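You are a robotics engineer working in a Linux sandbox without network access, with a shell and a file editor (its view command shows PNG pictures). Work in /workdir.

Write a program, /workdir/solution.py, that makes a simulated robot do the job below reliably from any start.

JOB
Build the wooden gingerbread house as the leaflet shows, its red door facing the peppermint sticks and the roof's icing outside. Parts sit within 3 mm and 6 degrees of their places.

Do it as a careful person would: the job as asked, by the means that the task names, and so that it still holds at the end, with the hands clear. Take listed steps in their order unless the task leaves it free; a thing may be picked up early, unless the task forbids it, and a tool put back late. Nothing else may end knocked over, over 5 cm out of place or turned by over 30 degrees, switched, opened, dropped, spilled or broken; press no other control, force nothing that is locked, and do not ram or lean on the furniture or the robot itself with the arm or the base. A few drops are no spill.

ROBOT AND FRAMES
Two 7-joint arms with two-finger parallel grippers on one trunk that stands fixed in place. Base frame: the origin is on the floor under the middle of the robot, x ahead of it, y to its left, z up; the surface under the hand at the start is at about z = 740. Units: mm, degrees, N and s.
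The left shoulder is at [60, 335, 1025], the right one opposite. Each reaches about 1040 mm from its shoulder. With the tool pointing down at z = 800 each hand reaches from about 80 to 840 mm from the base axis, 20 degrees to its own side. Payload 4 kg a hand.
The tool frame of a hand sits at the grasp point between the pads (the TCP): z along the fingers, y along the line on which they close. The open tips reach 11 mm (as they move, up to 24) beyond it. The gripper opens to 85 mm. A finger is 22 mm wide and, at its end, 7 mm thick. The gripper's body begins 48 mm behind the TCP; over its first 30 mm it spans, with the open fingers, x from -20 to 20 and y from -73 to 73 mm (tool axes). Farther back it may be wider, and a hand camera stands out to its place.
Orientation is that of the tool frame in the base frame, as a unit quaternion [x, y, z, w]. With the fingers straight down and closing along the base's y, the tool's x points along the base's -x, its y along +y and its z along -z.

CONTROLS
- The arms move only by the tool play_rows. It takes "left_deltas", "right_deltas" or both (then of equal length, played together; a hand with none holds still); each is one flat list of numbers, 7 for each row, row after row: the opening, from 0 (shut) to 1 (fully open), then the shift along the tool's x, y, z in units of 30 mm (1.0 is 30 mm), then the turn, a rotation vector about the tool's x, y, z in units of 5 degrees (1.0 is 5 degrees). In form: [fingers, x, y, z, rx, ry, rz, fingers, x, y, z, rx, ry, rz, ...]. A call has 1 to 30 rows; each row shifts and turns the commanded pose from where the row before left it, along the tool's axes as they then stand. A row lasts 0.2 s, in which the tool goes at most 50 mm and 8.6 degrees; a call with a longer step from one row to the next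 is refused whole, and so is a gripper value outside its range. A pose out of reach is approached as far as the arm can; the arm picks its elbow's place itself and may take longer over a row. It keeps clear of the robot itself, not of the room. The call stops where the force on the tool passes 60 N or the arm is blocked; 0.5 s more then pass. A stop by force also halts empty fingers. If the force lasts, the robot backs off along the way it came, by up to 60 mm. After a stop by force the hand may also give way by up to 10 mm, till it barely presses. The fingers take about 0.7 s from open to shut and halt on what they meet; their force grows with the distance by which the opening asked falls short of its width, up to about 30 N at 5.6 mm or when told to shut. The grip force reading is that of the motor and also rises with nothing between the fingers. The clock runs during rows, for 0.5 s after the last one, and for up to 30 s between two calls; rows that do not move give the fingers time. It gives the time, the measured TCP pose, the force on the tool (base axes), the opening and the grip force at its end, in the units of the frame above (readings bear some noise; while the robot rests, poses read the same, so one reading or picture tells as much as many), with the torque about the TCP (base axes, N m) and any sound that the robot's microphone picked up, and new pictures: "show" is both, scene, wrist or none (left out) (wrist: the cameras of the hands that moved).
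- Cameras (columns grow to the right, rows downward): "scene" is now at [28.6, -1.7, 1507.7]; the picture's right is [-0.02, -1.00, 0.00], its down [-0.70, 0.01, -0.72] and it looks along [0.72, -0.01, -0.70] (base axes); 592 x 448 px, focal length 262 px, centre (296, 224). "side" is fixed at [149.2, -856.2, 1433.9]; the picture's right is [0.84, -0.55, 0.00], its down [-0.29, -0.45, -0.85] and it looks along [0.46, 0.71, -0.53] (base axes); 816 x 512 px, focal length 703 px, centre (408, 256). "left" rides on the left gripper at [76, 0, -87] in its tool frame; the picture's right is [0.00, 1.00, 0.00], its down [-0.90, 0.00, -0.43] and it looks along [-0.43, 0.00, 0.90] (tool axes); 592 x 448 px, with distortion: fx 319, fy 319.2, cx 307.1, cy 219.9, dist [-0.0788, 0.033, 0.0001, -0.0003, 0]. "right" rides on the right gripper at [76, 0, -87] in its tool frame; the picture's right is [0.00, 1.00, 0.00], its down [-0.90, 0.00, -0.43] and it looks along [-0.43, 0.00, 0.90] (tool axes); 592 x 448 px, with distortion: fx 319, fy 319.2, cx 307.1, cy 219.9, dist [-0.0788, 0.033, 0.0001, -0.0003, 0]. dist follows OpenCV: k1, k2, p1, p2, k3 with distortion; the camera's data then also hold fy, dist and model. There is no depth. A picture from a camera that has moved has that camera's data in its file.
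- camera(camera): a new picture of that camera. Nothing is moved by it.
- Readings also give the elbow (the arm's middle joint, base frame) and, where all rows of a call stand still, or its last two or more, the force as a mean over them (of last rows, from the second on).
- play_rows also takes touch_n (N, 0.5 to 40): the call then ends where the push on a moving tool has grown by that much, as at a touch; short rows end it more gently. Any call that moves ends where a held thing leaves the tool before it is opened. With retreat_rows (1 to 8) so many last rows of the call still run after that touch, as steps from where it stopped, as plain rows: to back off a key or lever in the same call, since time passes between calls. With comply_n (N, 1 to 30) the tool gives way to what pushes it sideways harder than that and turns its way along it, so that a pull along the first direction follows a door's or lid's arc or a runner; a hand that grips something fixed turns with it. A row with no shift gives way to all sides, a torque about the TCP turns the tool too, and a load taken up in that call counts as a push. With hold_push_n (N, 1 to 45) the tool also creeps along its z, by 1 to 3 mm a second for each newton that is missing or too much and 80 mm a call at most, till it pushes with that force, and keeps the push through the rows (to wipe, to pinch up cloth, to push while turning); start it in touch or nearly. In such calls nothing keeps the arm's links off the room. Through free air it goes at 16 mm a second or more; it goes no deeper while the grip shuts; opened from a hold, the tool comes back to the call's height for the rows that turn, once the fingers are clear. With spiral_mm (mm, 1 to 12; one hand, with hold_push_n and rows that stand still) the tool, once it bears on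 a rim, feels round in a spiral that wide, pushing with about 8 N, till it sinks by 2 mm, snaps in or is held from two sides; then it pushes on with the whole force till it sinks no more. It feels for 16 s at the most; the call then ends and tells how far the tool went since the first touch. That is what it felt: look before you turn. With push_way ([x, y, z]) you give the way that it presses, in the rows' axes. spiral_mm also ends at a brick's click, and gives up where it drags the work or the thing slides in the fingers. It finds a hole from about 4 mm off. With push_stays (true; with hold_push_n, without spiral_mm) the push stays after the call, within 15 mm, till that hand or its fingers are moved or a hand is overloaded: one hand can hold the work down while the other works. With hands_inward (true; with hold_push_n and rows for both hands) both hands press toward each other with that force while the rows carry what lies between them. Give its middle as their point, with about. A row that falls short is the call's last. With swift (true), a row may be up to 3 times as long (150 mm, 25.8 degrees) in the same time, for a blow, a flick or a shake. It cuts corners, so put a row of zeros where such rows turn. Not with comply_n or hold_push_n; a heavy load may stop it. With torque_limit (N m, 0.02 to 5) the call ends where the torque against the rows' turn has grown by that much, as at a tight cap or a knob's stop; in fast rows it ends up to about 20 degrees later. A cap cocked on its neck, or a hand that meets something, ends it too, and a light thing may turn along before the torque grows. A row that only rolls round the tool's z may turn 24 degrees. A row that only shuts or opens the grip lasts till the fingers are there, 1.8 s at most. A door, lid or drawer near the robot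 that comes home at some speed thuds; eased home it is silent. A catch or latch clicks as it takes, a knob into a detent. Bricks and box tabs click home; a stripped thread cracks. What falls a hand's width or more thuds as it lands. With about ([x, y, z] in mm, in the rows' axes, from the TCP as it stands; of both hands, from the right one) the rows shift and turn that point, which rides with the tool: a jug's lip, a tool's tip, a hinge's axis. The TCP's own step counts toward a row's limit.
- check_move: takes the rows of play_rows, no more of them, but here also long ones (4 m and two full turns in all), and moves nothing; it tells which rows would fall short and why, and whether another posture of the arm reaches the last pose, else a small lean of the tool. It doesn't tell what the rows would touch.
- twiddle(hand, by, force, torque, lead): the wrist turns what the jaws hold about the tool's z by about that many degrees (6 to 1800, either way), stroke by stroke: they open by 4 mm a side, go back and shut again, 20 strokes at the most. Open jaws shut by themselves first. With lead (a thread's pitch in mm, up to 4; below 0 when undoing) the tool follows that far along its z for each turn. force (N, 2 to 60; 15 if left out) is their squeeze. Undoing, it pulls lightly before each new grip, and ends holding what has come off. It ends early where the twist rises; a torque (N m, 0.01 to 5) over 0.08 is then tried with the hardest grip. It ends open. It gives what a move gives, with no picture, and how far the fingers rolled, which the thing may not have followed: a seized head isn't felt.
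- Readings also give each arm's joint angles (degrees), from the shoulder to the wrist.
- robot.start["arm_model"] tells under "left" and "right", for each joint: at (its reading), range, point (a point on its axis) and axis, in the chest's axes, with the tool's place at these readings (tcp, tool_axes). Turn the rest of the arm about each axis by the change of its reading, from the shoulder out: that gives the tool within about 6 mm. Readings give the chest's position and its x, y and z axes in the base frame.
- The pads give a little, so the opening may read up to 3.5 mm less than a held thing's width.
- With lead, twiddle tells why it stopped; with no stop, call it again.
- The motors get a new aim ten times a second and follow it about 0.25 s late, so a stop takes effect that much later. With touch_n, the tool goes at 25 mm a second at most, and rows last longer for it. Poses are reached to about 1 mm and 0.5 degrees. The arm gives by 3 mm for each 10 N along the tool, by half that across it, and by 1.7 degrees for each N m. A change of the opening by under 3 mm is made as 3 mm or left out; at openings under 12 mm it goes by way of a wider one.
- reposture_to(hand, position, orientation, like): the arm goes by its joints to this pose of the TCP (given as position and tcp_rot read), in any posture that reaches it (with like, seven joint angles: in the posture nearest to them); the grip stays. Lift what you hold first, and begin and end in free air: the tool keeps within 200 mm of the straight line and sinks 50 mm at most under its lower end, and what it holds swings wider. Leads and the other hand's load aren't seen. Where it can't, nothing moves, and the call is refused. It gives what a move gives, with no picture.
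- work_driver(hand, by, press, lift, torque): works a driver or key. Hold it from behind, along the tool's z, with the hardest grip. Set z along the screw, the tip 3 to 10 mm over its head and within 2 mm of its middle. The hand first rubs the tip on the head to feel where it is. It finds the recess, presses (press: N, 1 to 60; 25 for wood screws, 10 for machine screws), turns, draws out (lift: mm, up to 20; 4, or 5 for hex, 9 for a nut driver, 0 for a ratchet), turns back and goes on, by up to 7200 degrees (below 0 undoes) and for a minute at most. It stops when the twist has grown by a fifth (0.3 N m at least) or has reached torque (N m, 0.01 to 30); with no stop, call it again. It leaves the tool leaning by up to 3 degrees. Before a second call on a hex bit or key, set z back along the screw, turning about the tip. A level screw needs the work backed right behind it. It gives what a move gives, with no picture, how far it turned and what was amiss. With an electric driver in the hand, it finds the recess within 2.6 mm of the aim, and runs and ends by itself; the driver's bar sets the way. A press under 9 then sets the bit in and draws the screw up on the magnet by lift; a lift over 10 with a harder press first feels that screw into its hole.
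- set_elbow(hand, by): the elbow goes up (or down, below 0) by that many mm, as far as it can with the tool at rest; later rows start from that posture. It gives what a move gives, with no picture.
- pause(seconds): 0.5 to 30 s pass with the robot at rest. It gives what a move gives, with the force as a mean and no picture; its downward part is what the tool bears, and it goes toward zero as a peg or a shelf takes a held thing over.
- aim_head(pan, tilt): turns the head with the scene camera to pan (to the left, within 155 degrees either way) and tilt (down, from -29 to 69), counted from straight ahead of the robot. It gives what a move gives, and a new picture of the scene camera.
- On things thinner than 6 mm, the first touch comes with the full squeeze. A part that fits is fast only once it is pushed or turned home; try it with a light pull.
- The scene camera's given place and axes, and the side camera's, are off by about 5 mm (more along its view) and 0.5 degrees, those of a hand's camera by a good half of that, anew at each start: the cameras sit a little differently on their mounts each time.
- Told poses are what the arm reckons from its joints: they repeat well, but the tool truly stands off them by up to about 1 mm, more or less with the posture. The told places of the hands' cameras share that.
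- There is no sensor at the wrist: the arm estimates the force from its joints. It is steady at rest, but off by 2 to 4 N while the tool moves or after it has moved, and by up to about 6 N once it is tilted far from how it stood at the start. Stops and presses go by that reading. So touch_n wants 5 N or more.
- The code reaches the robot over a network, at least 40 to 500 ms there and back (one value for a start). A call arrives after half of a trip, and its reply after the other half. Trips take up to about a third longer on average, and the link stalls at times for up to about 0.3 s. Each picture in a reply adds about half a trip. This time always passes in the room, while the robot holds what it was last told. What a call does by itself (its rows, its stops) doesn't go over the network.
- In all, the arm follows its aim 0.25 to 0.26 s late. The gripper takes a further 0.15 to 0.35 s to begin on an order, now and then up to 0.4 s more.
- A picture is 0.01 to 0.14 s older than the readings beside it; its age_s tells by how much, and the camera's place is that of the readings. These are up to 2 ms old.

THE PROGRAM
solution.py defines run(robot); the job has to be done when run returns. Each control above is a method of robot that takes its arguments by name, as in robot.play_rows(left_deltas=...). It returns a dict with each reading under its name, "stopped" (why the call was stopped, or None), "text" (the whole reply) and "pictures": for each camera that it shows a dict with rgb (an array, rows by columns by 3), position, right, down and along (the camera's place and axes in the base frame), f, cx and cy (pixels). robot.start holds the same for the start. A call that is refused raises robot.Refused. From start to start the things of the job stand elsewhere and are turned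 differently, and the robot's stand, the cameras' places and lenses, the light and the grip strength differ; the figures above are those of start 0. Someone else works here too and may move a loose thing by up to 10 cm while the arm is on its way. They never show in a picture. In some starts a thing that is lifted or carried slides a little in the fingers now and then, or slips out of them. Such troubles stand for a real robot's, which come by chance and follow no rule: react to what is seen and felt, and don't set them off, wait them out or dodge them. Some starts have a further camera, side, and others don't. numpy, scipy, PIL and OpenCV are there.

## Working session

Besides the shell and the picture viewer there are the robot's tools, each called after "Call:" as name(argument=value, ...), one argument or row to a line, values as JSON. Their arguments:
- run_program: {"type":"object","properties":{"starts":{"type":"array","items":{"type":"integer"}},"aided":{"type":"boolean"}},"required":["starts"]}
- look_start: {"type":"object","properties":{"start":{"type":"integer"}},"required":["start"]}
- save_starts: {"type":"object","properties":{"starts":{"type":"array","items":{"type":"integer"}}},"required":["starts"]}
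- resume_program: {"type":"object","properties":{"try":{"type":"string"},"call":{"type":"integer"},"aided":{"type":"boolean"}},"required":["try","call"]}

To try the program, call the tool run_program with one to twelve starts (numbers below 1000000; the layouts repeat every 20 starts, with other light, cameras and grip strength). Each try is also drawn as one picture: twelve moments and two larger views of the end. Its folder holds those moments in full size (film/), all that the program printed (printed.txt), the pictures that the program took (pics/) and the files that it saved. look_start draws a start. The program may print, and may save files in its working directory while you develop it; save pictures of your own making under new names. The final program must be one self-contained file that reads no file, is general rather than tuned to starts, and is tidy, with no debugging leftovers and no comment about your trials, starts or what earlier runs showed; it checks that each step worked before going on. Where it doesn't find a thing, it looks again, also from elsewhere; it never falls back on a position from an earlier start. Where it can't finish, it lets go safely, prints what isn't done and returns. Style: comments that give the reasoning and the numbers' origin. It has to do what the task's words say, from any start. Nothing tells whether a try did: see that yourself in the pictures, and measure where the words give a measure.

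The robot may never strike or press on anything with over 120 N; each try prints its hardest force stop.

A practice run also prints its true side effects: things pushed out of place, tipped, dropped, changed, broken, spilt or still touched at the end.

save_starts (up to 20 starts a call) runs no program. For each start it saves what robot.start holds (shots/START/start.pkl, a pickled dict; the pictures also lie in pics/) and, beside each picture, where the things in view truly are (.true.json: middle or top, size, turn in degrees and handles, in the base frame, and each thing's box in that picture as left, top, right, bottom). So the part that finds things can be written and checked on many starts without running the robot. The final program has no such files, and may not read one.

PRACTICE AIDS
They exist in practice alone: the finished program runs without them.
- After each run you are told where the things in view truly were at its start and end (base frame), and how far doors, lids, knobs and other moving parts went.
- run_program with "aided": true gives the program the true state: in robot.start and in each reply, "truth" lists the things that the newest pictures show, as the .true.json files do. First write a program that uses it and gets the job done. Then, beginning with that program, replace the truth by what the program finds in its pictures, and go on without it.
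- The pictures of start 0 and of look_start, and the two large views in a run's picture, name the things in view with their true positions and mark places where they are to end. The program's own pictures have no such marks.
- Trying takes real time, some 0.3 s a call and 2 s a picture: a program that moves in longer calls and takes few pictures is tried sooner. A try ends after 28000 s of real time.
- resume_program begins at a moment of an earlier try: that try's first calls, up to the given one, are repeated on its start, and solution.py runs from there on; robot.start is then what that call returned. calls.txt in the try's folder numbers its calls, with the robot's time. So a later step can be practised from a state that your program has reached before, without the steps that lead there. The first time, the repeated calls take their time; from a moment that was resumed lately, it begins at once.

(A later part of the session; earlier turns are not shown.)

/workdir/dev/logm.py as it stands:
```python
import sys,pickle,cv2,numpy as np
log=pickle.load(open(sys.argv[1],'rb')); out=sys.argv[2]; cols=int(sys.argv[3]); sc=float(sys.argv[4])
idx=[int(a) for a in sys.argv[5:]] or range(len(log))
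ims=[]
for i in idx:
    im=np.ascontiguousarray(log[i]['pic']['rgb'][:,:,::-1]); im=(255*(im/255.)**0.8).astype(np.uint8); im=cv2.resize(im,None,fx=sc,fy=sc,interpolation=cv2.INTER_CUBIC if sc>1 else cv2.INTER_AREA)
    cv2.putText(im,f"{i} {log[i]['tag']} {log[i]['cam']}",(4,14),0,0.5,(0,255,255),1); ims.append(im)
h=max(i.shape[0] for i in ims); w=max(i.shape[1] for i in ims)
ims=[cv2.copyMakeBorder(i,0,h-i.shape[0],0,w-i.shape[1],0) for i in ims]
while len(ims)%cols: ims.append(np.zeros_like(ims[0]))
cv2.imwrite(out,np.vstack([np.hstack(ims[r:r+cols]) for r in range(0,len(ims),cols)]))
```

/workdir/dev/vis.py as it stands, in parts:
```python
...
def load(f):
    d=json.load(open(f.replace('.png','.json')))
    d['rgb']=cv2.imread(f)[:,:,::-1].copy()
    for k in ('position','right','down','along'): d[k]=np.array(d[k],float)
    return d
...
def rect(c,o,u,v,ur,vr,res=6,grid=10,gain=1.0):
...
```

```bash
cd /workdir; ls runs; for r in runs/*start1 runs/*start3 runs/*start19; do echo "#### $r"; grep -E "==|SLID|DROP|touch|spiral|placed|stopped|RESYNC|NOT|Error|lowered|^\{" $r/printed.txt | sed -e 's/q \[[^]]*\]//' -e "s/'size': \[[^]]*\], //" -e "s/'foot_top_z': \[[^]]*\]//" -e "s/'name': '[a-z ]*', //" -e 's/stopped in row.*/STOP/' -e 's/ p \[[^]]*\]//'| cut -c1-130 | awk '/^==/{printf "\n%s", $2" "$3; next} {printf " |%s", $0}' | tr -s ' '; done 
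```

```text
002_start0
003_start0
004_start0
005_start0
006_start0
007_start0
008_start1
008_start19
008_start3
#### runs/008_start1

window gable |touch 0.2 left t 36.2 err [-0.1 -0.2 3.2] f [-0.9 0. 6.2] w 6.0 [] | placed {'centre': [474.0, 0.0, 827.0], 'yaw': -90.0, 'tilt': 0, } want [474. 0. 827.]
door gable |touch -0.1 left t 55.1 err [0.5 0.2 2.9] f [-0.1 1. 5.8] w 6.0 [] | placed {'centre': [383.0, 0.0, 827.0], 'yaw': -90.0, 'tilt': 0, } want [382.5 0. 827. ]
side wall |touch 0.4 left t 77.0 err [-0.01 -0. 0. ] f [-1.4 0.1 1. ] w 6.0 STOP | placed {'centre': [429.0, -50.0, 801.0], 'yaw': 180.0, 'tilt': 0, } want [429. -50. 801.]
side wall |touch -0.1 left t 99.8 err [ 0.4 -0.7 2.9] f [-1.6 0.4 7.7] w 6.0 [] | placed {'centre': [430.0, 49.0, 801.0], 'yaw': 180.0, 'tilt': 0, } want [429. 50. 801.]
roof panel |touch 0.5 right t 119.2 err [-0.1 0.28 0. ] f [0. 0.7 1.6] w 6.0 STOP |lowered right t 124.0 err [-0.15 -0.39 0.05] f [ 0.1 -2.7 -0.7] w 24.0 [] |{'centre': [428.0, -34.0, 865.0], 'yaw': 0.0, 'tilt': 50, } | placed {'centre': [428.0, -34.0, 865.0], 'yaw': 0.0, 'tilt': 50, }
roof panel |touch 2.8 right t 142.2 err [ 0.46 -0.13 0. ] f [ 1.1 -0.1 -0.1] w 6.0 STOP |lowered right t 146.0 err [-0.01 -0.88 0.07] f [ 2.1 -0.7 -0.4] w 24.0 [] |{'centre': [430.0, 37.0, 869.0], 'yaw': 180.0, 'tilt': 42, } | placed {'centre': [430.0, 33.0, 865.0], 'yaw': 180.0, 'tilt': 50, }
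chimney grip |touch -0.9 right t 167.8 err [ 1.1 -0.1 2.1] f [-0.4 -2.6 2.2] w 30.4 [] | placed {'centre': [430.0, 0.0, 902.0], 'yaw': -90.0, 'tilt': 0, } want [429. 0. 902.7]
peppermint stick |touch 0.5 right t 187.3 err [ 0.4 -0.3 -0. ] f [ 2. -1.7 0.6] w 12.0 STOP | placed {'centre': [352.0, 32.0, 792.0], 'yaw': 0.0, 'tilt': 0, } want [352. 32. 792.]
peppermint stick |touch 0.4 right t 208.7 err [-0.2 -0.1 3.4] f [ 0.1 -2.3 7. ] w 12.0 [] | placed {'centre': [352.0, -32.0, 792.0], 'yaw': 0.0, 'tilt': 0, } want [352. -32. 792.]
fir tree |touch -1.1 left t 230.2 err [-0.19 -0.5 -0. ] f [-0.3 0.7 1.6] w 6.0 STOP | placed {'centre': [377.0, 98.0, 804.0], 'yaw': -90.0, 'tilt': 0, } want [377. 98. 804.]
fir tree |touch 16.8 left t 249.5 err [-0.27 -0.36 -0. ] f [-0.4 1.4 1.7] w 6.0 STOP |stopped None |spiral 16.3 left t 266.7 err [0. 0. 0.] f [-2.4 3.9 10.6] w 6.0 [] |RESYNC [ 0.27 0.43 -5.7 -0.01 -0.01 0.02] | placed {'centre': [380.0, -91.0, 822.0], 'yaw': -91.0, 'tilt': 9, } want [377. -98. 804.]
red gumdrop | slip lifted [-2.07 -0.57 0. ] w 20.8 -90.0 1 [308.0, -307.0, 877.0] SLID | slip hover [-1.85 0. 0. ] w 20.8 0.0 1 [325.0, 80.0, 806.0] SLID |touch -0.3 right t 290.6 err [-0.05 0. 2.7 ] f [ 0.4 -2.2 4.5] w 20.8 [] | placed {'centre': [323.0, 80.0, 779.0], 'yaw': 0.0, 'tilt': 0, } want [323. 80. 779.]
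yellow gumdrop | slip lifted [-2.36 0.27 0.8 ] w 20.8 -90.0 1 [309.0, -197.0, 877.0] SLID | slip over [-2.45 0.08 0.1 ] w 20.8 0.0 1 [321.0, 0.0, 877.0] SLID |touch 0.1 right t 311.9 err [-0.8 0.1 3.1] f [-1.7 -2.7 5.8] w 20.8 [] | placed {'centre': [320.0, 0.0, 779.0], 'yaw': 0.0, 'tilt': 0, } want [319. 0. 779.]
green gumdrop | slip lifted [-1.7 0.61 1. ] w 20.8 -90.0 1 [309.0, -251.0, 877.0] SLID | slip over [-1.89 0.07 0.5 ] w 20.8 0.0 1 [325.0, -80.0, 877.0] SLID | slip hover [-2.09 0.13 0.4 ] w 20.8 0.0 1 [325.0, -80.0, 806.0] SLID |touch -0.4 right t 333.7 err [-0.01 -0.47 0. ] f [-0.4 -0.8 0. ] w 20.8 STOP | placed {'centre': [323.0, -81.0, 779.0], 'yaw': 0.0, 'tilt': 0, } want [323. -80. 779.] |RESYNC [-1.4 2.1 -0.1 -0.01 -0. -0. ]#### runs/008_start3

window gable |touch 0.0 left t 17.0 err [ 0. -0.5 3. ] f [-0.2 -0.3 4.7] w 5.9 [] | placed {'centre': [524.0, 100.0, 827.0], 'yaw': -90.0, 'tilt': 0, } want [524. 100. 827.]
door gable | slip over [ 1.13 -0.16 6.7 ] w 5.9 -90.0 0 [433.0, 99.0, 919.0] SLID | slip hover [-0.02 -0.1 6.1 ] w 5.9 -90.0 0 [433.0, 100.0, 848.0] SLID |touch 0.3 left t 35.0 err [ 0.49 0.02 -0. ] f [-0.2 0.6 0.4] w 5.9 STOP | placed {'centre': [433.0, 100.0, 827.0], 'yaw': -90.0, 'tilt': 0, } want [432.5 100. 827. ]
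side wall |touch -0.8 left t 55.4 err [0.3 0.3 2.2] f [-2.9 0.1 3.7] w 5.9 [] | placed {'centre': [479.0, 50.0, 801.0], 'yaw': -180.0, 'tilt': 0, } want [479. 50. 801.]
side wall |touch -0.7 left t 77.5 err [ 0. -0.1 2.3] f [-2.3 0.3 5.2] w 5.9 [] | placed {'centre': [479.0, 150.0, 801.0], 'yaw': -180.0, 'tilt': 0, } want [479. 150. 801.]
roof panel |touch 0.5 right t 96.2 err [-0.69 0.4 0. ] f [-0.5 -1.7 2.2] w 5.9 STOP |lowered right t 101.4 err [-0.5 -0.38 0.01] f [-2.5 -2.8 0.2] w 24.1 [] |{'centre': [478.0, 67.0, 865.0], 'yaw': 0.0, 'tilt': 50, } | placed {'centre': [478.0, 67.0, 865.0], 'yaw': 0.0, 'tilt': 50, }
roof panel |touch -0.1 right t 119.0 err [-0.1 -0.56 0. ] f [ 0.2 -3.5 -0.5] w 5.9 STOP |lowered right t 123.0 err [-0.16 -0.42 -0.05] f [-0.5 -1.2 -1.1] w 24.1 [] |{'centre': [479.0, 137.0, 869.0], 'yaw': -180.0, 'tilt': 42, } | placed {'centre': [479.0, 133.0, 865.0], 'yaw': -180.0, 'tilt': 50, }
chimney grip |stopped STOP | slip over [-119.22 -4.17 179.51] w 0.0 -90.0 80 [458.0, -179.0, 793.0] SLID | slip hover [-287.52 -20.5 161.23] w 0.0 -90.0 89 [458.0, -188.0, 788.0] SLID |DROPPED
peppermint stick |touch 0.2 right t 156.2 err [-0.01 -0.01 0. ] f [-0.8 -2.3 0.8] w 12.0 STOP | placed {'centre': [402.0, 132.0, 792.0], 'yaw': 0.0, 'tilt': 0, } want [402. 132. 792.]
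peppermint stick |touch -0.3 right t 175.7 err [-0.5 -0.4 2.7] f [-0.3 -2.5 5.2] w 12.0 [] | placed {'centre': [402.0, 68.0, 792.0], 'yaw': 0.0, 'tilt': 0, } want [402. 68. 792.]
fir tree | slip lifted [-0.21 0.69 5. ] w 5.9 -90.0 0 [359.0, 310.0, 858.0] SLID | slip over [-0.26 0.05 4.7 ] w 5.9 -90.0 0 [428.0, 198.0, 857.0] SLID | slip hover [ 0.29 -0.01 5. ] w 5.9 -90.0 0 [427.0, 198.0, 826.0] SLID |touch -0.4 left t 195.8 err [ 0.21 -0.99 2.6 ] f [ 0. -0.7 5.5] w 5.9 [] | placed {'centre': [427.0, 198.0, 804.0], 'yaw': -90.0, 'tilt': 0, } want [427. 198. 804.]
fir tree |touch -1.1 left t 216.0 err [ 0.4 -0.7 1.9] f [ 0.1 -2.2 3.7] w 5.9 [] | placed {'centre': [427.0, 2.0, 804.0], 'yaw': -90.0, 'tilt': 0, } want [427. 2. 804.]
red gumdrop |touch 0.6 right t 239.0 err [-0.2 0.3 3.6] f [-0.2 -3.9 3.1] w 20.7 [] | placed {'centre': [373.0, 180.0, 779.0], 'yaw': 0.0, 'tilt': 0, } want [373. 180. 779.]
yellow gumdrop |touch 4.8 right t 259.8 err [-0.29 0.3 -0. ] f [-0.5 -1.6 0. ] w 20.7 STOP |stopped None |spiral 4.5 right t 270.9 err [0. 0. 0.] f [4.1 4.4 5.7] w 20.7 [] |RESYNC [-2.89 -4.59 -5.98 -0.02 0.01 -0. ] | placed {'centre': [369.0, 93.0, 779.0], 'yaw': -7.0, 'tilt': 0, } want [369. 100. 779.]
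green gumdrop |touch 11.0 right t 290.4 err [ 0.12 0.67 -0. ] f [-0.9 -2. 1.7] w 21.3 STOP |stopped None |spiral 9.6 right t 307.6 err [0. 0. 0.] f [-1.8 -7. 7.8] w 21.3 [] |RESYNC [ 0.44 1.72 -4.3 0. -0. -0.01] | placed {'centre': [298.0, 30.0, 764.0], 'yaw': 92.0, 'tilt': 93, } want [373. 20. 779.]#### runs/008_start19

window gable |touch 0.5 left t 17.9 err [ 0.2 -0.4 3.5] f [-1.4 1.2 5. ] w 6.0 [] | placed {'centre': [474.0, -100.0, 827.0], 'yaw': -90.0, 'tilt': 0, } want [ 474. -100. 827.]
door gable |touch 0.4 left t 36.9 err [0.5 0. 3.4] f [-1.9 1. 5.9] w 6.0 [] | placed {'centre': [383.0, -100.0, 827.0], 'yaw': -90.0, 'tilt': 0, } want [ 382.5 -100. 827. ]
side wall |touch 0.7 left t 59.4 err [ 0.2 -0.4 3.7] f [-2.5 1.7 5.5] w 6.0 [] | placed {'centre': [429.0, -149.0, 801.0], 'yaw': -180.0, 'tilt': 0, } want [ 429. -150. 801.]
side wall |touch 0.9 left t 83.5 err [ 0.51 -0.2 0. ] f [-0.1 0.8 0.5] w 6.0 STOP | placed {'centre': [429.0, -50.0, 801.0], 'yaw': 180.0, 'tilt': 0, } want [429. -50. 801.]
roof panel |touch 0.2 right t 103.4 err [0.21 0.57 0. ] f [-0.2 1.8 0.6] w 6.0 STOP | R.path(pts, step=4); R.brief('lowered') | print(r['text']); raise RuntimeError('reach') |RuntimeError: reach
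```

```bash
cd /workdir; grep -A8 "== chimney" runs/008_start3/printed.txt | cut -c1-300; python3 -c "
import pickle
for i,e in enumerate(pickle.load(open('runs/008_start3/log.pkl','rb'))): print(i,e['tag'][:22],end='; ') if i>22 and i<45 else 0"; cd dev; python3 - <<'EOF'
from vis import *
import pickle
log=pickle.load(open('../runs/008_start1/log.pkl','rb'))
ims=[]
for i,ax in ((0,1),(1,0),(2,1),(3,0)):
    e=log[i]; p,R,w=e['L']
    print(R.T@(e['pic']['position']-p))
    ims.append(rect(e['pic'],p,R[:,1-ax],R[:,2],[-110,110],[-190,35],3.6,gain=2.2))
cv2.imwrite('../v/a.png',np.vstack([np.hstack(ims[:2]),np.hstack(ims[2:])]))
EOF
```

```text
== chimney grip right t 131.9 p [ 453.5 -149.9  822.1] err [-0.44  0.08  0.18] f [-0.4 -1.1  0.6] w 30.5 q [26.9, 33.7, 3.6, 107.0, -3.2, 39.4, 68.6]  []
  slip lifted [ 0.2  0.1 -0.6] w 30.5 -90.0 0 [454.0, -150.0, 973.0] 
stopped stopped in row 3 (right hand): the held thing left the tool; the commanded pose is now the measured one
  slip over [-119.22   -4.17  179.51] w 0.0 -90.0 80 [458.0, -179.0, 793.0] SLID
  slip hover [-287.52  -20.5   161.23] w 0.0 -90.0 89 [458.0, -188.0, 788.0] SLID
DROPPED
 right t 138.2 p [478.  100.7 977.7] err [-0.12  0.14  0.03] f [ 0.3 -2.7 -2.2] w 0.0 q [46.4, 43.6, 1.4, 54.2, -0.8, 82.6, 44.7]  []

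== peppermint stick grip right t 146.1 p [414.4 -94.8 822.3] err [0.37 0.18 0.28] f [-1.  -2.5  0.1] w 12.0 q [43.7, 37.3, 5.6, 101.0, 7.5, 49.9, 45.9]  []
23 roof panel placed; 24 chimney lifted; 25 chimney over; 26 chimney hover; 27 drop; 28 peppermint stick lifte; 29 peppermint stick over; 30 peppermint stick hover; 31 peppermint stick place; 32 peppermint stick lifte; 33 peppermint stick over; 34 peppermint stick hover; 35 peppermint stick place; 36 fir tree lifted; 37 fir tree over; 38 fir tree hover; 39 fir tree placed; 40 fir tree lifted; 41 fir tree over; 42 fir tree hover; 43 fir tree placed; 44 red gumdrop lifted; [   1.84608059 -312.12423513 -187.21878599]
[ 312.27258257    0.6        -186.88411964]
[  -1.3993422   313.57077209 -185.97142989]
[ 313.26262805    0.86262805 -185.45606418]
```

View /workdir/v/a.png

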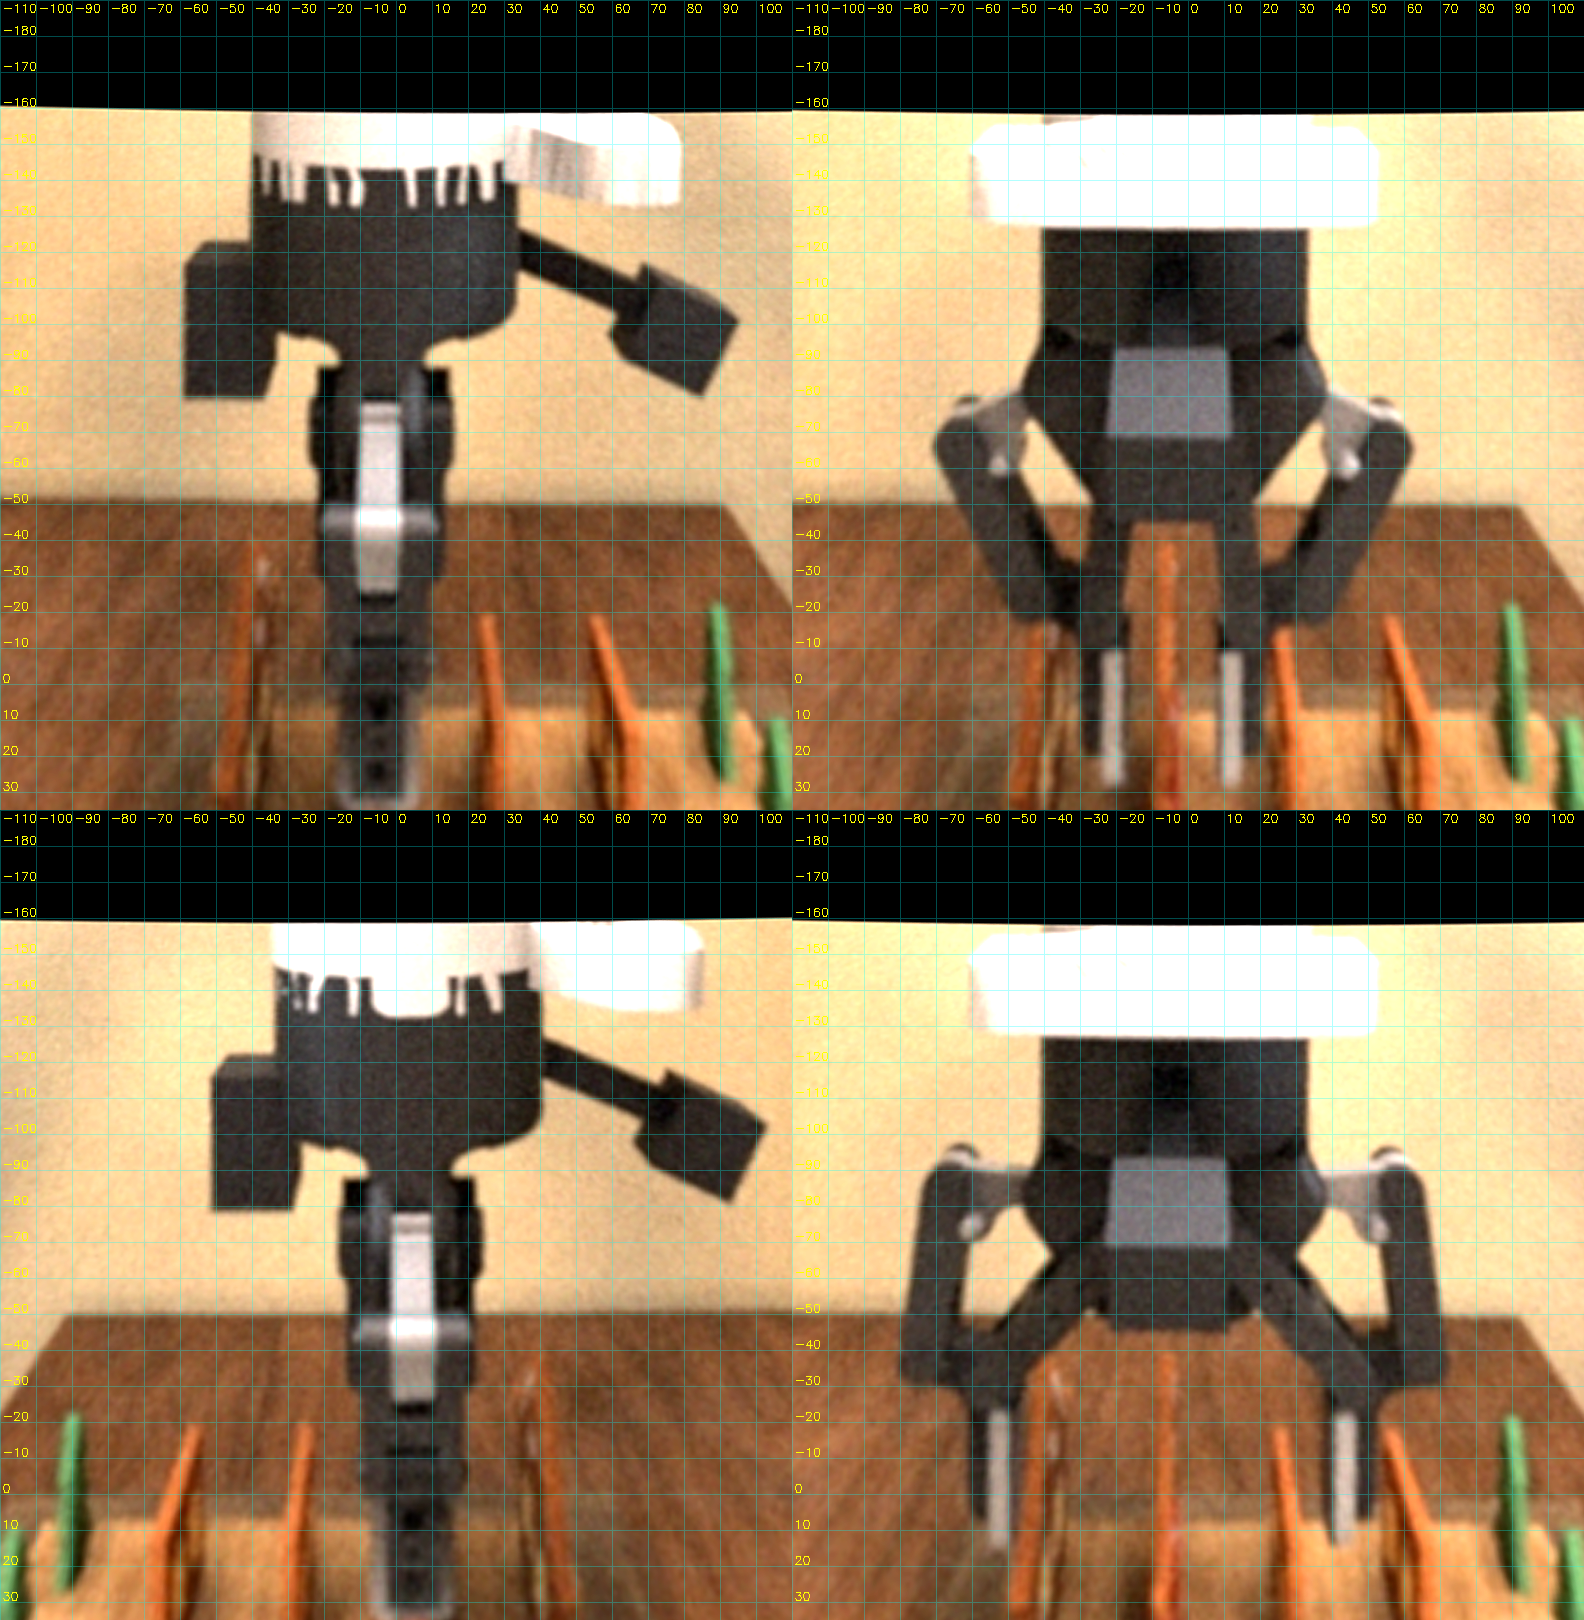

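```bash
cd /workdir; python3 - <<'EOF'
import pickle
for r in ('008_start1','008_start3'):
    last={}
    print(r)
    for i,e in enumerate(pickle.load(open(f'runs/{r}/log.pkl','rb'))):
        s=[(t['name'][:6],t['centre'],t['tilt']) for t in e['truth'] if t['name'] in('roof panel','chimney','snow base')]
        if i>28 and i<48 and s!=last: print(i,e['tag'],sorted(s))
        last=s
EOF
python3 dev/logm.py runs/008_start1/log.pkl v/a.png 3 0.7 31 34 35 38 39 42 43 46 47
```

```text
008_start1
29 chimney over [('chimne', [429.0, 0.0, 972.0], 0), ('roof p', [429.0, -33.0, 865.0], 50), ('roof p', [430.0, 33.0, 865.0], 50), ('snow b', [399.0, 0.0, 764.0], 0)]
30 chimney hover [('chimne', [429.0, 1.0, 948.0], 0), ('roof p', [429.0, -33.0, 865.0], 50), ('roof p', [430.0, 33.0, 865.0], 50), ('snow b', [399.0, 0.0, 764.0], 0)]
31 chimney placed [('chimne', [430.0, 0.0, 902.0], 0), ('roof p', [429.0, -33.0, 865.0], 50), ('roof p', [430.0, 33.0, 865.0], 50), ('snow b', [399.0, 0.0, 764.0], 0)]
33 peppermint stick over [('chimne', [552.0, -152.0, 770.0], 89), ('roof p', [415.0, -132.0, 772.0], 66), ('roof p', [438.0, 33.0, 865.0], 50), ('snow b', [399.0, 0.0, 764.0], 0)]
36 peppermint stick lifted [('chimne', [552.0, -152.0, 770.0], 89), ('roof p', [415.0, -132.0, 772.0], 66), ('roof p', [438.0, 33.0, 865.0], 50)]
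37 peppermint stick over [('chimne', [552.0, -152.0, 770.0], 89), ('roof p', [415.0, -132.0, 772.0], 66), ('roof p', [438.0, 33.0, 865.0], 50), ('snow b', [399.0, 0.0, 764.0], 0)]
44 fir tree lifted [('chimne', [552.0, -152.0, 770.0], 89), ('roof p', [415.0, -132.0, 772.0], 66), ('roof p', [438.0, 33.0, 865.0], 50)]
45 fir tree over [('chimne', [552.0, -152.0, 770.0], 89), ('roof p', [415.0, -132.0, 772.0], 66), ('roof p', [438.0, 33.0, 865.0], 50), ('snow b', [399.0, 0.0, 764.0], 0)]
46 fir tree hover [('chimne', [552.0, -152.0, 770.0], 89), ('roof p', [415.0, -133.0, 772.0], 70), ('roof p', [438.0, 33.0, 865.0], 50), ('snow b', [399.0, 0.0, 764.0], 0)]
47 fir tree placed [('chimne', [552.0, -152.0, 770.0], 89), ('roof p', [416.0, -140.0, 774.0], 88), ('roof p', [438.0, 33.0, 865.0], 50), ('snow b', [399.0, 0.0, 764.0], 0)]
008_start3
29 peppermint stick over [('chimne', [458.0, -188.0, 788.0], 89), ('roof p', [488.0, 133.0, 865.0], 50), ('roof p', [495.0, -6.0, 797.0], 69), ('snow b', [449.0, 100.0, 764.0], 0)]
30 peppermint stick hover [('chimne', [458.0, -188.0, 788.0], 89), ('roof p', [488.0, 133.0, 865.0], 50), ('roof p', [495.0, -9.0, 788.0], 78), ('snow b', [449.0, 100.0, 764.0], 0)]
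32 peppermint stick lifted [('chimne', [458.0, -188.0, 788.0], 89), ('roof p', [488.0, 133.0, 865.0], 50), ('roof p', [495.0, -9.0, 788.0], 78)]
33 peppermint stick over [('chimne', [458.0, -188.0, 788.0], 89), ('roof p', [488.0, 133.0, 865.0], 50), ('roof p', [495.0, -9.0, 788.0], 78), ('snow b', [449.0, 100.0, 764.0], 0)]
40 fir tree lifted [('chimne', [458.0, -188.0, 788.0], 89), ('roof p', [488.0, 133.0, 865.0], 50), ('roof p', [495.0, -9.0, 788.0], 78)]
41 fir tree over [('chimne', [458.0, -188.0, 788.0], 89), ('roof p', [488.0, 133.0, 865.0], 50), ('roof p', [495.0, -9.0, 788.0], 78), ('snow b', [449.0, 100.0, 764.0], 0)]
42 fir tree hover [('chimne', [458.0, -188.0, 788.0], 89), ('roof p', [487.0, 133.0, 865.0], 50), ('roof p', [495.0, -9.0, 788.0], 78), ('snow b', [449.0, 100.0, 764.0], 0)]
44 red gumdrop lifted [('chimne', [458.0, -188.0, 788.0], 89), ('roof p', [487.0, 133.0, 865.0], 50), ('roof p', [495.0, -9.0, 788.0], 78)]
45 red gumdrop over [('chimne', [458.0, -188.0, 788.0], 89), ('roof p', [487.0, 133.0, 865.0], 50), ('roof p', [495.0, -9.0, 788.0], 78), ('snow b', [449.0, 100.0, 764.0], 0)]
```

View /workdir/v/a.png

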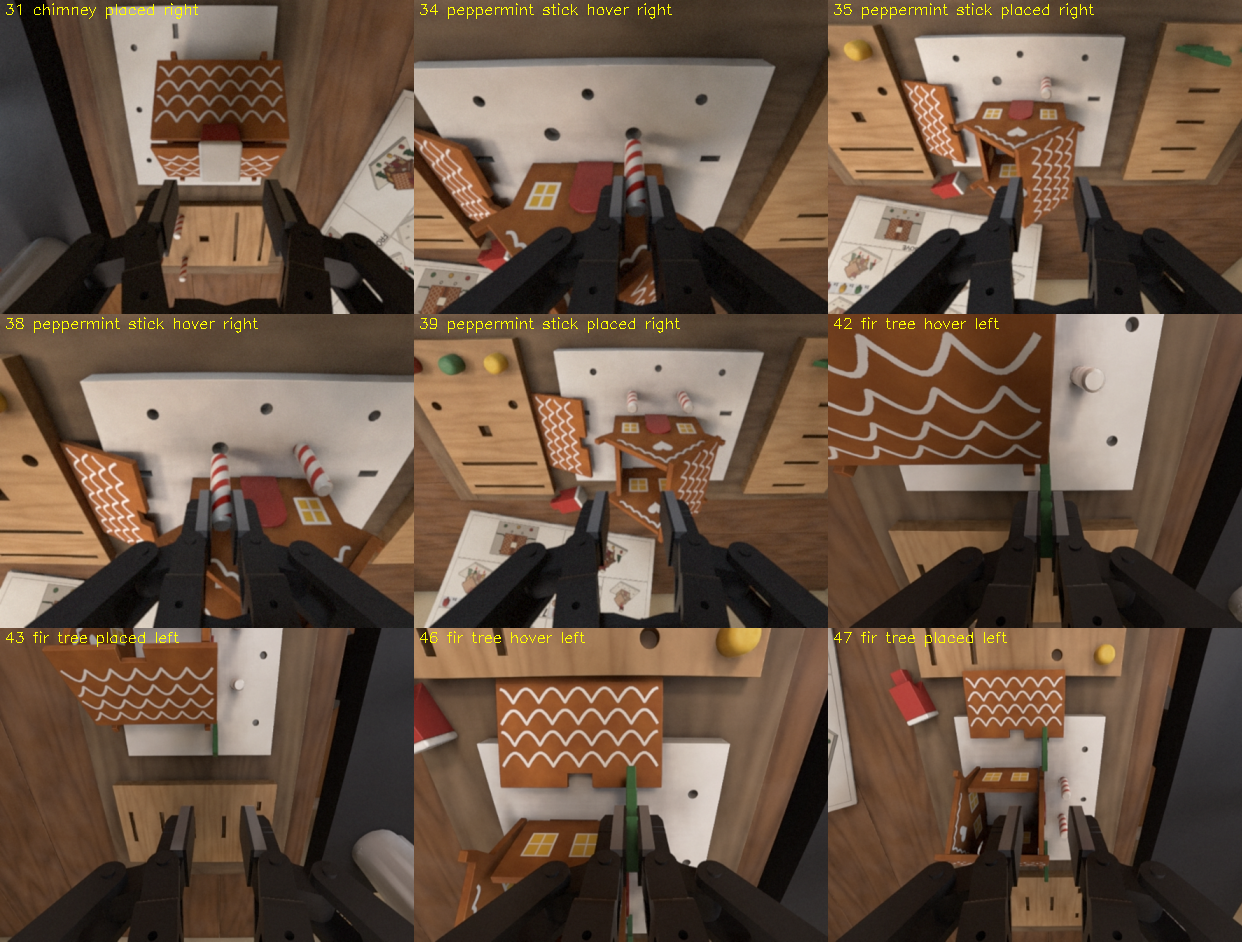

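```bash
cd /workdir; ls; ls dev runs v; cat dev/base.py; cat dev/e5.py
```

```text
dev
pics
runs
shots
solution.py
start0
v
dev:
base.py
e1.py
e2.py
e3.py
e4.py
e5.py
logm.py
mont.py
vis.py

runs:
002_start0
003_start0
004_start0
005_start0
006_start0
007_start0
008_start1
008_start19
008_start3

v:
a.png
b.png
leaf.png
scenes0.png
scenes1.png
sides0.png
sides1.png
sides2.png
sides3.png
import numpy as np, cv2, pickle, time
from scipy.spatial.transform import Rotation as Rot

DOWN = np.diag([-1.0, 1.0, -1.0])
def rx(a): return Rot.from_euler('x', a, degrees=True).as_matrix()
def ry(a): return Rot.from_euler('y', a, degrees=True).as_matrix()
def rz(a): return Rot.from_euler('z', a, degrees=True).as_matrix()
Y = lambda a: rz(a) @ DOWN
CAM_P = np.array([76., 0, -87])
A = lambda *a: np.array(a, float)
np.set_printoptions(suppress=True, precision=2, linewidth=200)
class Arm:
    def __init__(s, robot, name):
        s.robot, s.name = robot, name
        s.take(robot.start)
        s.reset()
        s.open = min(1.0, robot.start[name + '_grip_width'] / 85.0)
    def take(s, r):
        s.r = r
        s.p = np.array(r[s.name + '_position'], float)
        s.R = Rot.from_quat(r[s.name + '_tcp_rot']).as_matrix()
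        s.f = np.array(r[s.name + '_force'], float)
        s.w = r[s.name + '_grip_width']
    def reset(s, mm=0.3, deg=0.08):
        s.cp, s.cR = s.p.copy(), s.R.copy()
        s.P = np.diag([mm ** 2] * 3 + [np.radians(deg) ** 2] * 3)
    def advance(s, p, R, free):
        d = p - s.cp
        F = np.eye(6); F[:3, 3:] = np.cross(np.eye(3), d).T
        s.P = F @ s.P @ F.T + np.diag([0.03 ** 2] * 3 + [np.radians(0.005) ** 2] * 3)
        s.cp, s.cR = p, R
        if free and np.linalg.norm(d) > 2:
            z = np.r_[s.p - p, Rot.from_matrix(s.R @ R.T).as_rotvec()]
            N = np.diag([0.5 ** 2] * 3 + [np.radians(0.15) ** 2] * 3)
            if np.linalg.norm(z[:3]) > 2.5: s.P[:3, :3] += np.eye(3) * 4; print('RESYNC', z)
            K = s.P @ np.linalg.inv(s.P + N)
            e = K @ z
            s.P = s.P - K @ s.P
            s.cp, s.cR = p + e[:3], Rot.from_rotvec(e[3:]).as_matrix() @ R
    def path(s, pts, step=40., turn=8., **kw):
        p, R = s.cp, s.cR
        rows, poses = [], []
        for (q, Q) in pts:
            q = np.array(q, float)
            rv = Rot.from_matrix(R.T @ Q).as_rotvec(degrees=True)
            n = int(max(1, np.ceil(np.linalg.norm(q - p) / step), np.ceil(np.linalg.norm(rv) / turn)))
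            for i in range(n):
                Ri = R @ Rot.from_rotvec(rv * i / n, degrees=True).as_matrix()
                rows.append([s.open, *(Ri.T @ (q - p) / n / 30), *(rv / n / 5)])
                poses.append((p + (q - p) * (i + 1) / n, R @ Rot.from_rotvec(rv * (i + 1) / n, degrees=True).as_matrix()))
            p, R = q, Q
        for i in range(0, len(rows), 30):
            k = dict(kw)
            if i + 30 < len(rows): k.pop('show', None)
            r = s.robot.play_rows(**{s.name + '_deltas': [float(x) for row in rows[i:i + 30] for x in row]}, **k)
            s.take(r)
            if 'out of reach' in r['text']:
                print(r['text']); raise RuntimeError('reach')
            e = poses[min(i + 29, len(poses) - 1)]
            if r['stopped'] and "row's line" in r['stopped']:
                d = e[0] - s.cp; d = d / np.linalg.norm(d)
                s.advance(s.cp + d * ((s.p - s.cp) @ d), s.cR, False)
                s.P[:3, :3] += np.outer(d, d)
                break
            if r['stopped'] or 'hold_push_n' in kw:
                print('stopped', r['stopped'])
                s.reset(1.0, 0.3)
                break
            s.advance(*e, 'touch_n' not in kw and len(rows) <= 30)
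        return r
    def go(s, p, R=None, step=40., **kw):
        return s.path([(p, s.cR if R is None else R)], step, **kw)
    def grip(s, mm, **kw):
        s.open = min(1, mm / 85.)
        return s.go(s.cp, **kw)
    def cam_to(s, cam, R):
        return np.array(cam, float) - R @ CAM_P
    def brief(s, tag=''):
        r = s.r
        print(tag, s.name, 't', r['time_s'], 'p', s.p, 'err', s.p - s.cp, 'f', s.f, 'w', s.w, 'q', r[s.name + '_joint angles'], (r['stopped'] or '')[:50], [l for l in r['text'].split('\n') if 'sound' in l or 'heard' in l])
def run(robot):
    L, R = Arm(robot, 'left'), Arm(robot, 'right')
    log = []
    def snap(cam, tag):
        r = robot.camera(camera=cam)
        log.append(dict(tag=tag, cam=cam, pic=r['pictures'][cam], L=(L.p, L.R, L.w), R=(R.p, R.R, R.w), truth=r.get('truth')))
        pickle.dump(log, open('log.pkl', 'wb'))
        return r['truth']
    T = robot.start['truth']
    g = [t for t in T if t['name'] == 'window gable'][0]['centre']
    B = A(g[0] - 115, g[1] - 250, 774)
    print('base', B)
    def part(truth, name, near):
        c = [t for t in truth if t['name'] == name]
        if not c: return None
        return min(c, key=lambda t: np.linalg.norm(A(*t['centre']) - near))
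    def pick(arm, name, c, p, Q, op):
        arm.open = op / 85
        up = A(0, 0, 1)
        arm.path([(A(p[0], p[1], 990), Q), (p + 45 * up, Q)])
        arm.go(p, step=15)
        arm.grip(0); arm.brief('\n== ' + name + ' grip')
        rel = arm.R.T @ (c - arm.p)
        arm.go(p + 20 * up, step=7)
        return rel
    def slip(arm, name, rel, tag):
        t = part(snap(arm.name, name + ' ' + tag), name, arm.p + arm.R @ rel)
        if t is None: print('NOT SEEN'); return rel
        now = arm.R.T @ (A(*t['centre']) - arm.p)
        print('  slip', tag, now - rel, 'w', arm.w, t['yaw'], t['tilt'], t['centre'], 'SLID' if np.linalg.norm(now - rel) > 1.8 else '')
        return now if np.linalg.norm(now - rel) > 1.8 else rel
    def insert(arm, name, c, p, Q, op, c2, yaw, high, depth=12, twist=0):
        rel = pick(arm, name, c, p, Q, op)
        Q2 = rz(yaw) @ Q
        p2 = c2 + rz(yaw) @ (p - c)
        arm.go(p + A(0, 0, high))
        slip(arm, name, rel, 'lifted')
        arm.go(A(p2[0], p2[1], max(p2[2] + depth + 15, p[2] + high)), rz(twist) @ Q2)
        slip(arm, name, rel, 'over')
        arm.go(p2 + A(0, 0, depth + 15), step=20)
        if twist: arm.go(arm.cp, Q2, turn=5)
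        r2 = slip(arm, name, rel, 'hover')
        if arm.w < 3:
            print('DROPPED'); arm.brief(); snap('scene', 'drop'); arm.grip(op); arm.go(A(p2[0], p2[1], 1000)); return
        p2 = p2 - Q2 @ (r2 - rel)
        arm.go(p2 + A(0, 0, depth + 4))
        arm.go(p2 - A(0, 0, 3), step=3, touch_n=8); arm.brief('touch %.1f' % (arm.p[2] - p2[2]))
        if arm.p[2] - p2[2] > 4:
            arm.path([(arm.cp, arm.cR)] * 3, hold_push_n=8, spiral_mm=3, push_way=[float(x) for x in arm.cR.T @ A(0, 0, -1)]); arm.brief('spiral %.1f' % (arm.p[2] - p2[2]))
        arm.grip(op)
        arm.go(arm.cp - 30 * arm.cR[:, 2])
        arm.go(A(arm.cp[0], arm.cp[1], 990))
        print('  placed', part(snap(arm.name, name + ' placed'), name, c2), 'want', c2)
    def check(tag):
        for t in snap('scene', tag):
            if t['name'] in ('slotted block', 'snow base', 'oak pastry board'): print('   ', t['name'], t['centre'], t['yaw'])
    LK = B + A(10, 250, -2); RK = B + A(10, -250, -2)
    R.go(RK + A(0, -30, 250), Y(-90))
    if abs(B[1]) < 10:
        Q = rx(75) @ Y(-90)
        R.go(B + A(60, -150, 240), Q)
        L.open = 24 / 85
        L.go(B + A(60, 100, 150), Y(0)); snap('right', 'gx')
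        L.go(L.cp, Y(90)); snap('right', 'gy')
        L.go(L.cp, Y(180)); snap('right', 'gx2')
        L.go(L.cp, Y(90)); L.grip(85); snap('right', 'gy85')
        L.go(LK + A(0, 0, 250), Y(90))
        R.go(RK + A(0, -30, 250), Y(-90))
    insert(L, 'window gable', LK + A(105, 0, 53), LK + A(105, 0, 98), Y(90), 26, B + A(75, 0, 53), 0, 40)
    insert(L, 'door gable', LK + A(53.5, 0, 53), LK + A(55, 0, 98), Y(90), 26, B + A(-16.5, 0, 53), 0, 100)
    insert(L, 'side wall panel', LK + A(5, 0, 27), LK + A(5, 0, 58), Y(90), 26, B + A(30, -50, 27), -90, 150, twist=30)
    insert(L, 'side wall panel', LK + A(-45, 0, 27), LK + A(-45, 0, 58), Y(90), 26, B + A(30, 50, 27), -90, 150, twist=30)
    L.go(LK + A(0, 0, 250))
    H = B + A(30, 0, 0)
    for s, x in ((-1, 55), (1, 105)):
        name = 'roof panel'
        c = RK + A(x + 2.5, 0, 29.5)
        off = 22
        rel = pick(R, name, c, RK + A(x, off, 66), Y(-90), 26)
        R.go(R.cp + A(0, 0, 120))
        slip(R, name, rel, 'lifted')
        def frame(th):
            t = np.radians(th)
            return A(0, -s * np.cos(t), np.sin(t)), A(0, s * np.sin(t), np.cos(t))
        b, n = frame(75)
        Q = np.stack([np.cross(-n, -b), -n, -b], 1)
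        foot = H + A(0, s * 65.5, 65)
        p = foot + 3 * n + 78 * b + off * Q[:, 0]
        up = frame(39)[0]
        R.path([(A(p[0], p[1], 1010), Q), (p + 2 * up + A(0, 0, 15), Q)])
        r2 = slip(R, name, rel, 'hover')
        if R.w < 3:
            print('DROPPED'); R.brief(); snap('scene', 'drop'); R.grip(26); continue
        p = p - Q @ (r2 - rel)
        R.go(p + 2 * up + A(0, 0, 5))
        R.go(p + 2 * up - A(0, 0, 4), step=2, touch_n=5); R.brief('touch %.1f' % (R.p[2] - p[2]))
        R.grip(24)
        pts = []
        for th, cc in ((68, 20), (60, 12), (53, 8), (47, 5)) + (((42, 5), (39, 5)) if s < 0 else ()):
            tip = foot + 83 * frame(th)[0] + cc * Q[:, 2]
            pts.append((tip - 22.5 * Q[:, 2] - 12 * Q[:, 1] + off * Q[:, 0], Q))
        R.path(pts, step=4); R.brief('lowered')
        print(part(snap('right', 'roof low'), name, H + A(0, s * 35, 95)))
        R.go(R.cp - 10 * Q[:, 2], step=3); R.brief('out')
        R.go(A(R.cp[0], R.cp[1], 1000))
        print('  placed', part(snap('right', name + ' placed'), name, H + A(0, s * 35, 95)))
    insert(R, 'chimney', RK + A(-5, 0, 20), RK + A(-5, 0, 50), Y(-90), 50, H + A(0, 0, 128.7), 0, 180, depth=30)
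    Q = ry(-12) @ Y(0)
    for s in (1, -1):
        insert(R, 'peppermint stick', RK + A(-45, s * 55, 18), RK + A(-45, s * 55, 50), rz(-90) @ Q, 30, B + A(-47, s * 32, 18), 90, 90)
    R.go(RK + A(0, -30, 250))
    insert(L, 'fir tree', LK + A(-100, -40, 30), LK + A(-100, -40, 58), Y(90), 26, B + A(-22, 98, 30), 0, 60)
    insert(L, 'fir tree', LK + A(-100, 40, 30), LK + A(-100, 40, 58), Y(90), 26, B + A(-22, -98, 30), 0, 200)
    L.go(LK + A(0, 0, 250))
    for nm, y, t in (('red', -55, A(-76, 80, 5)), ('yellow', 55, A(-80, 0, 5)), ('green', 0, A(-76, -80, 5))):
        insert(R, nm + ' gumdrop', RK + A(-100, y, 5), RK + A(-100, y, 29), Y(-90), 36, B + t, 90, 100)
    R.go(RK + A(0, -30, 250))
```

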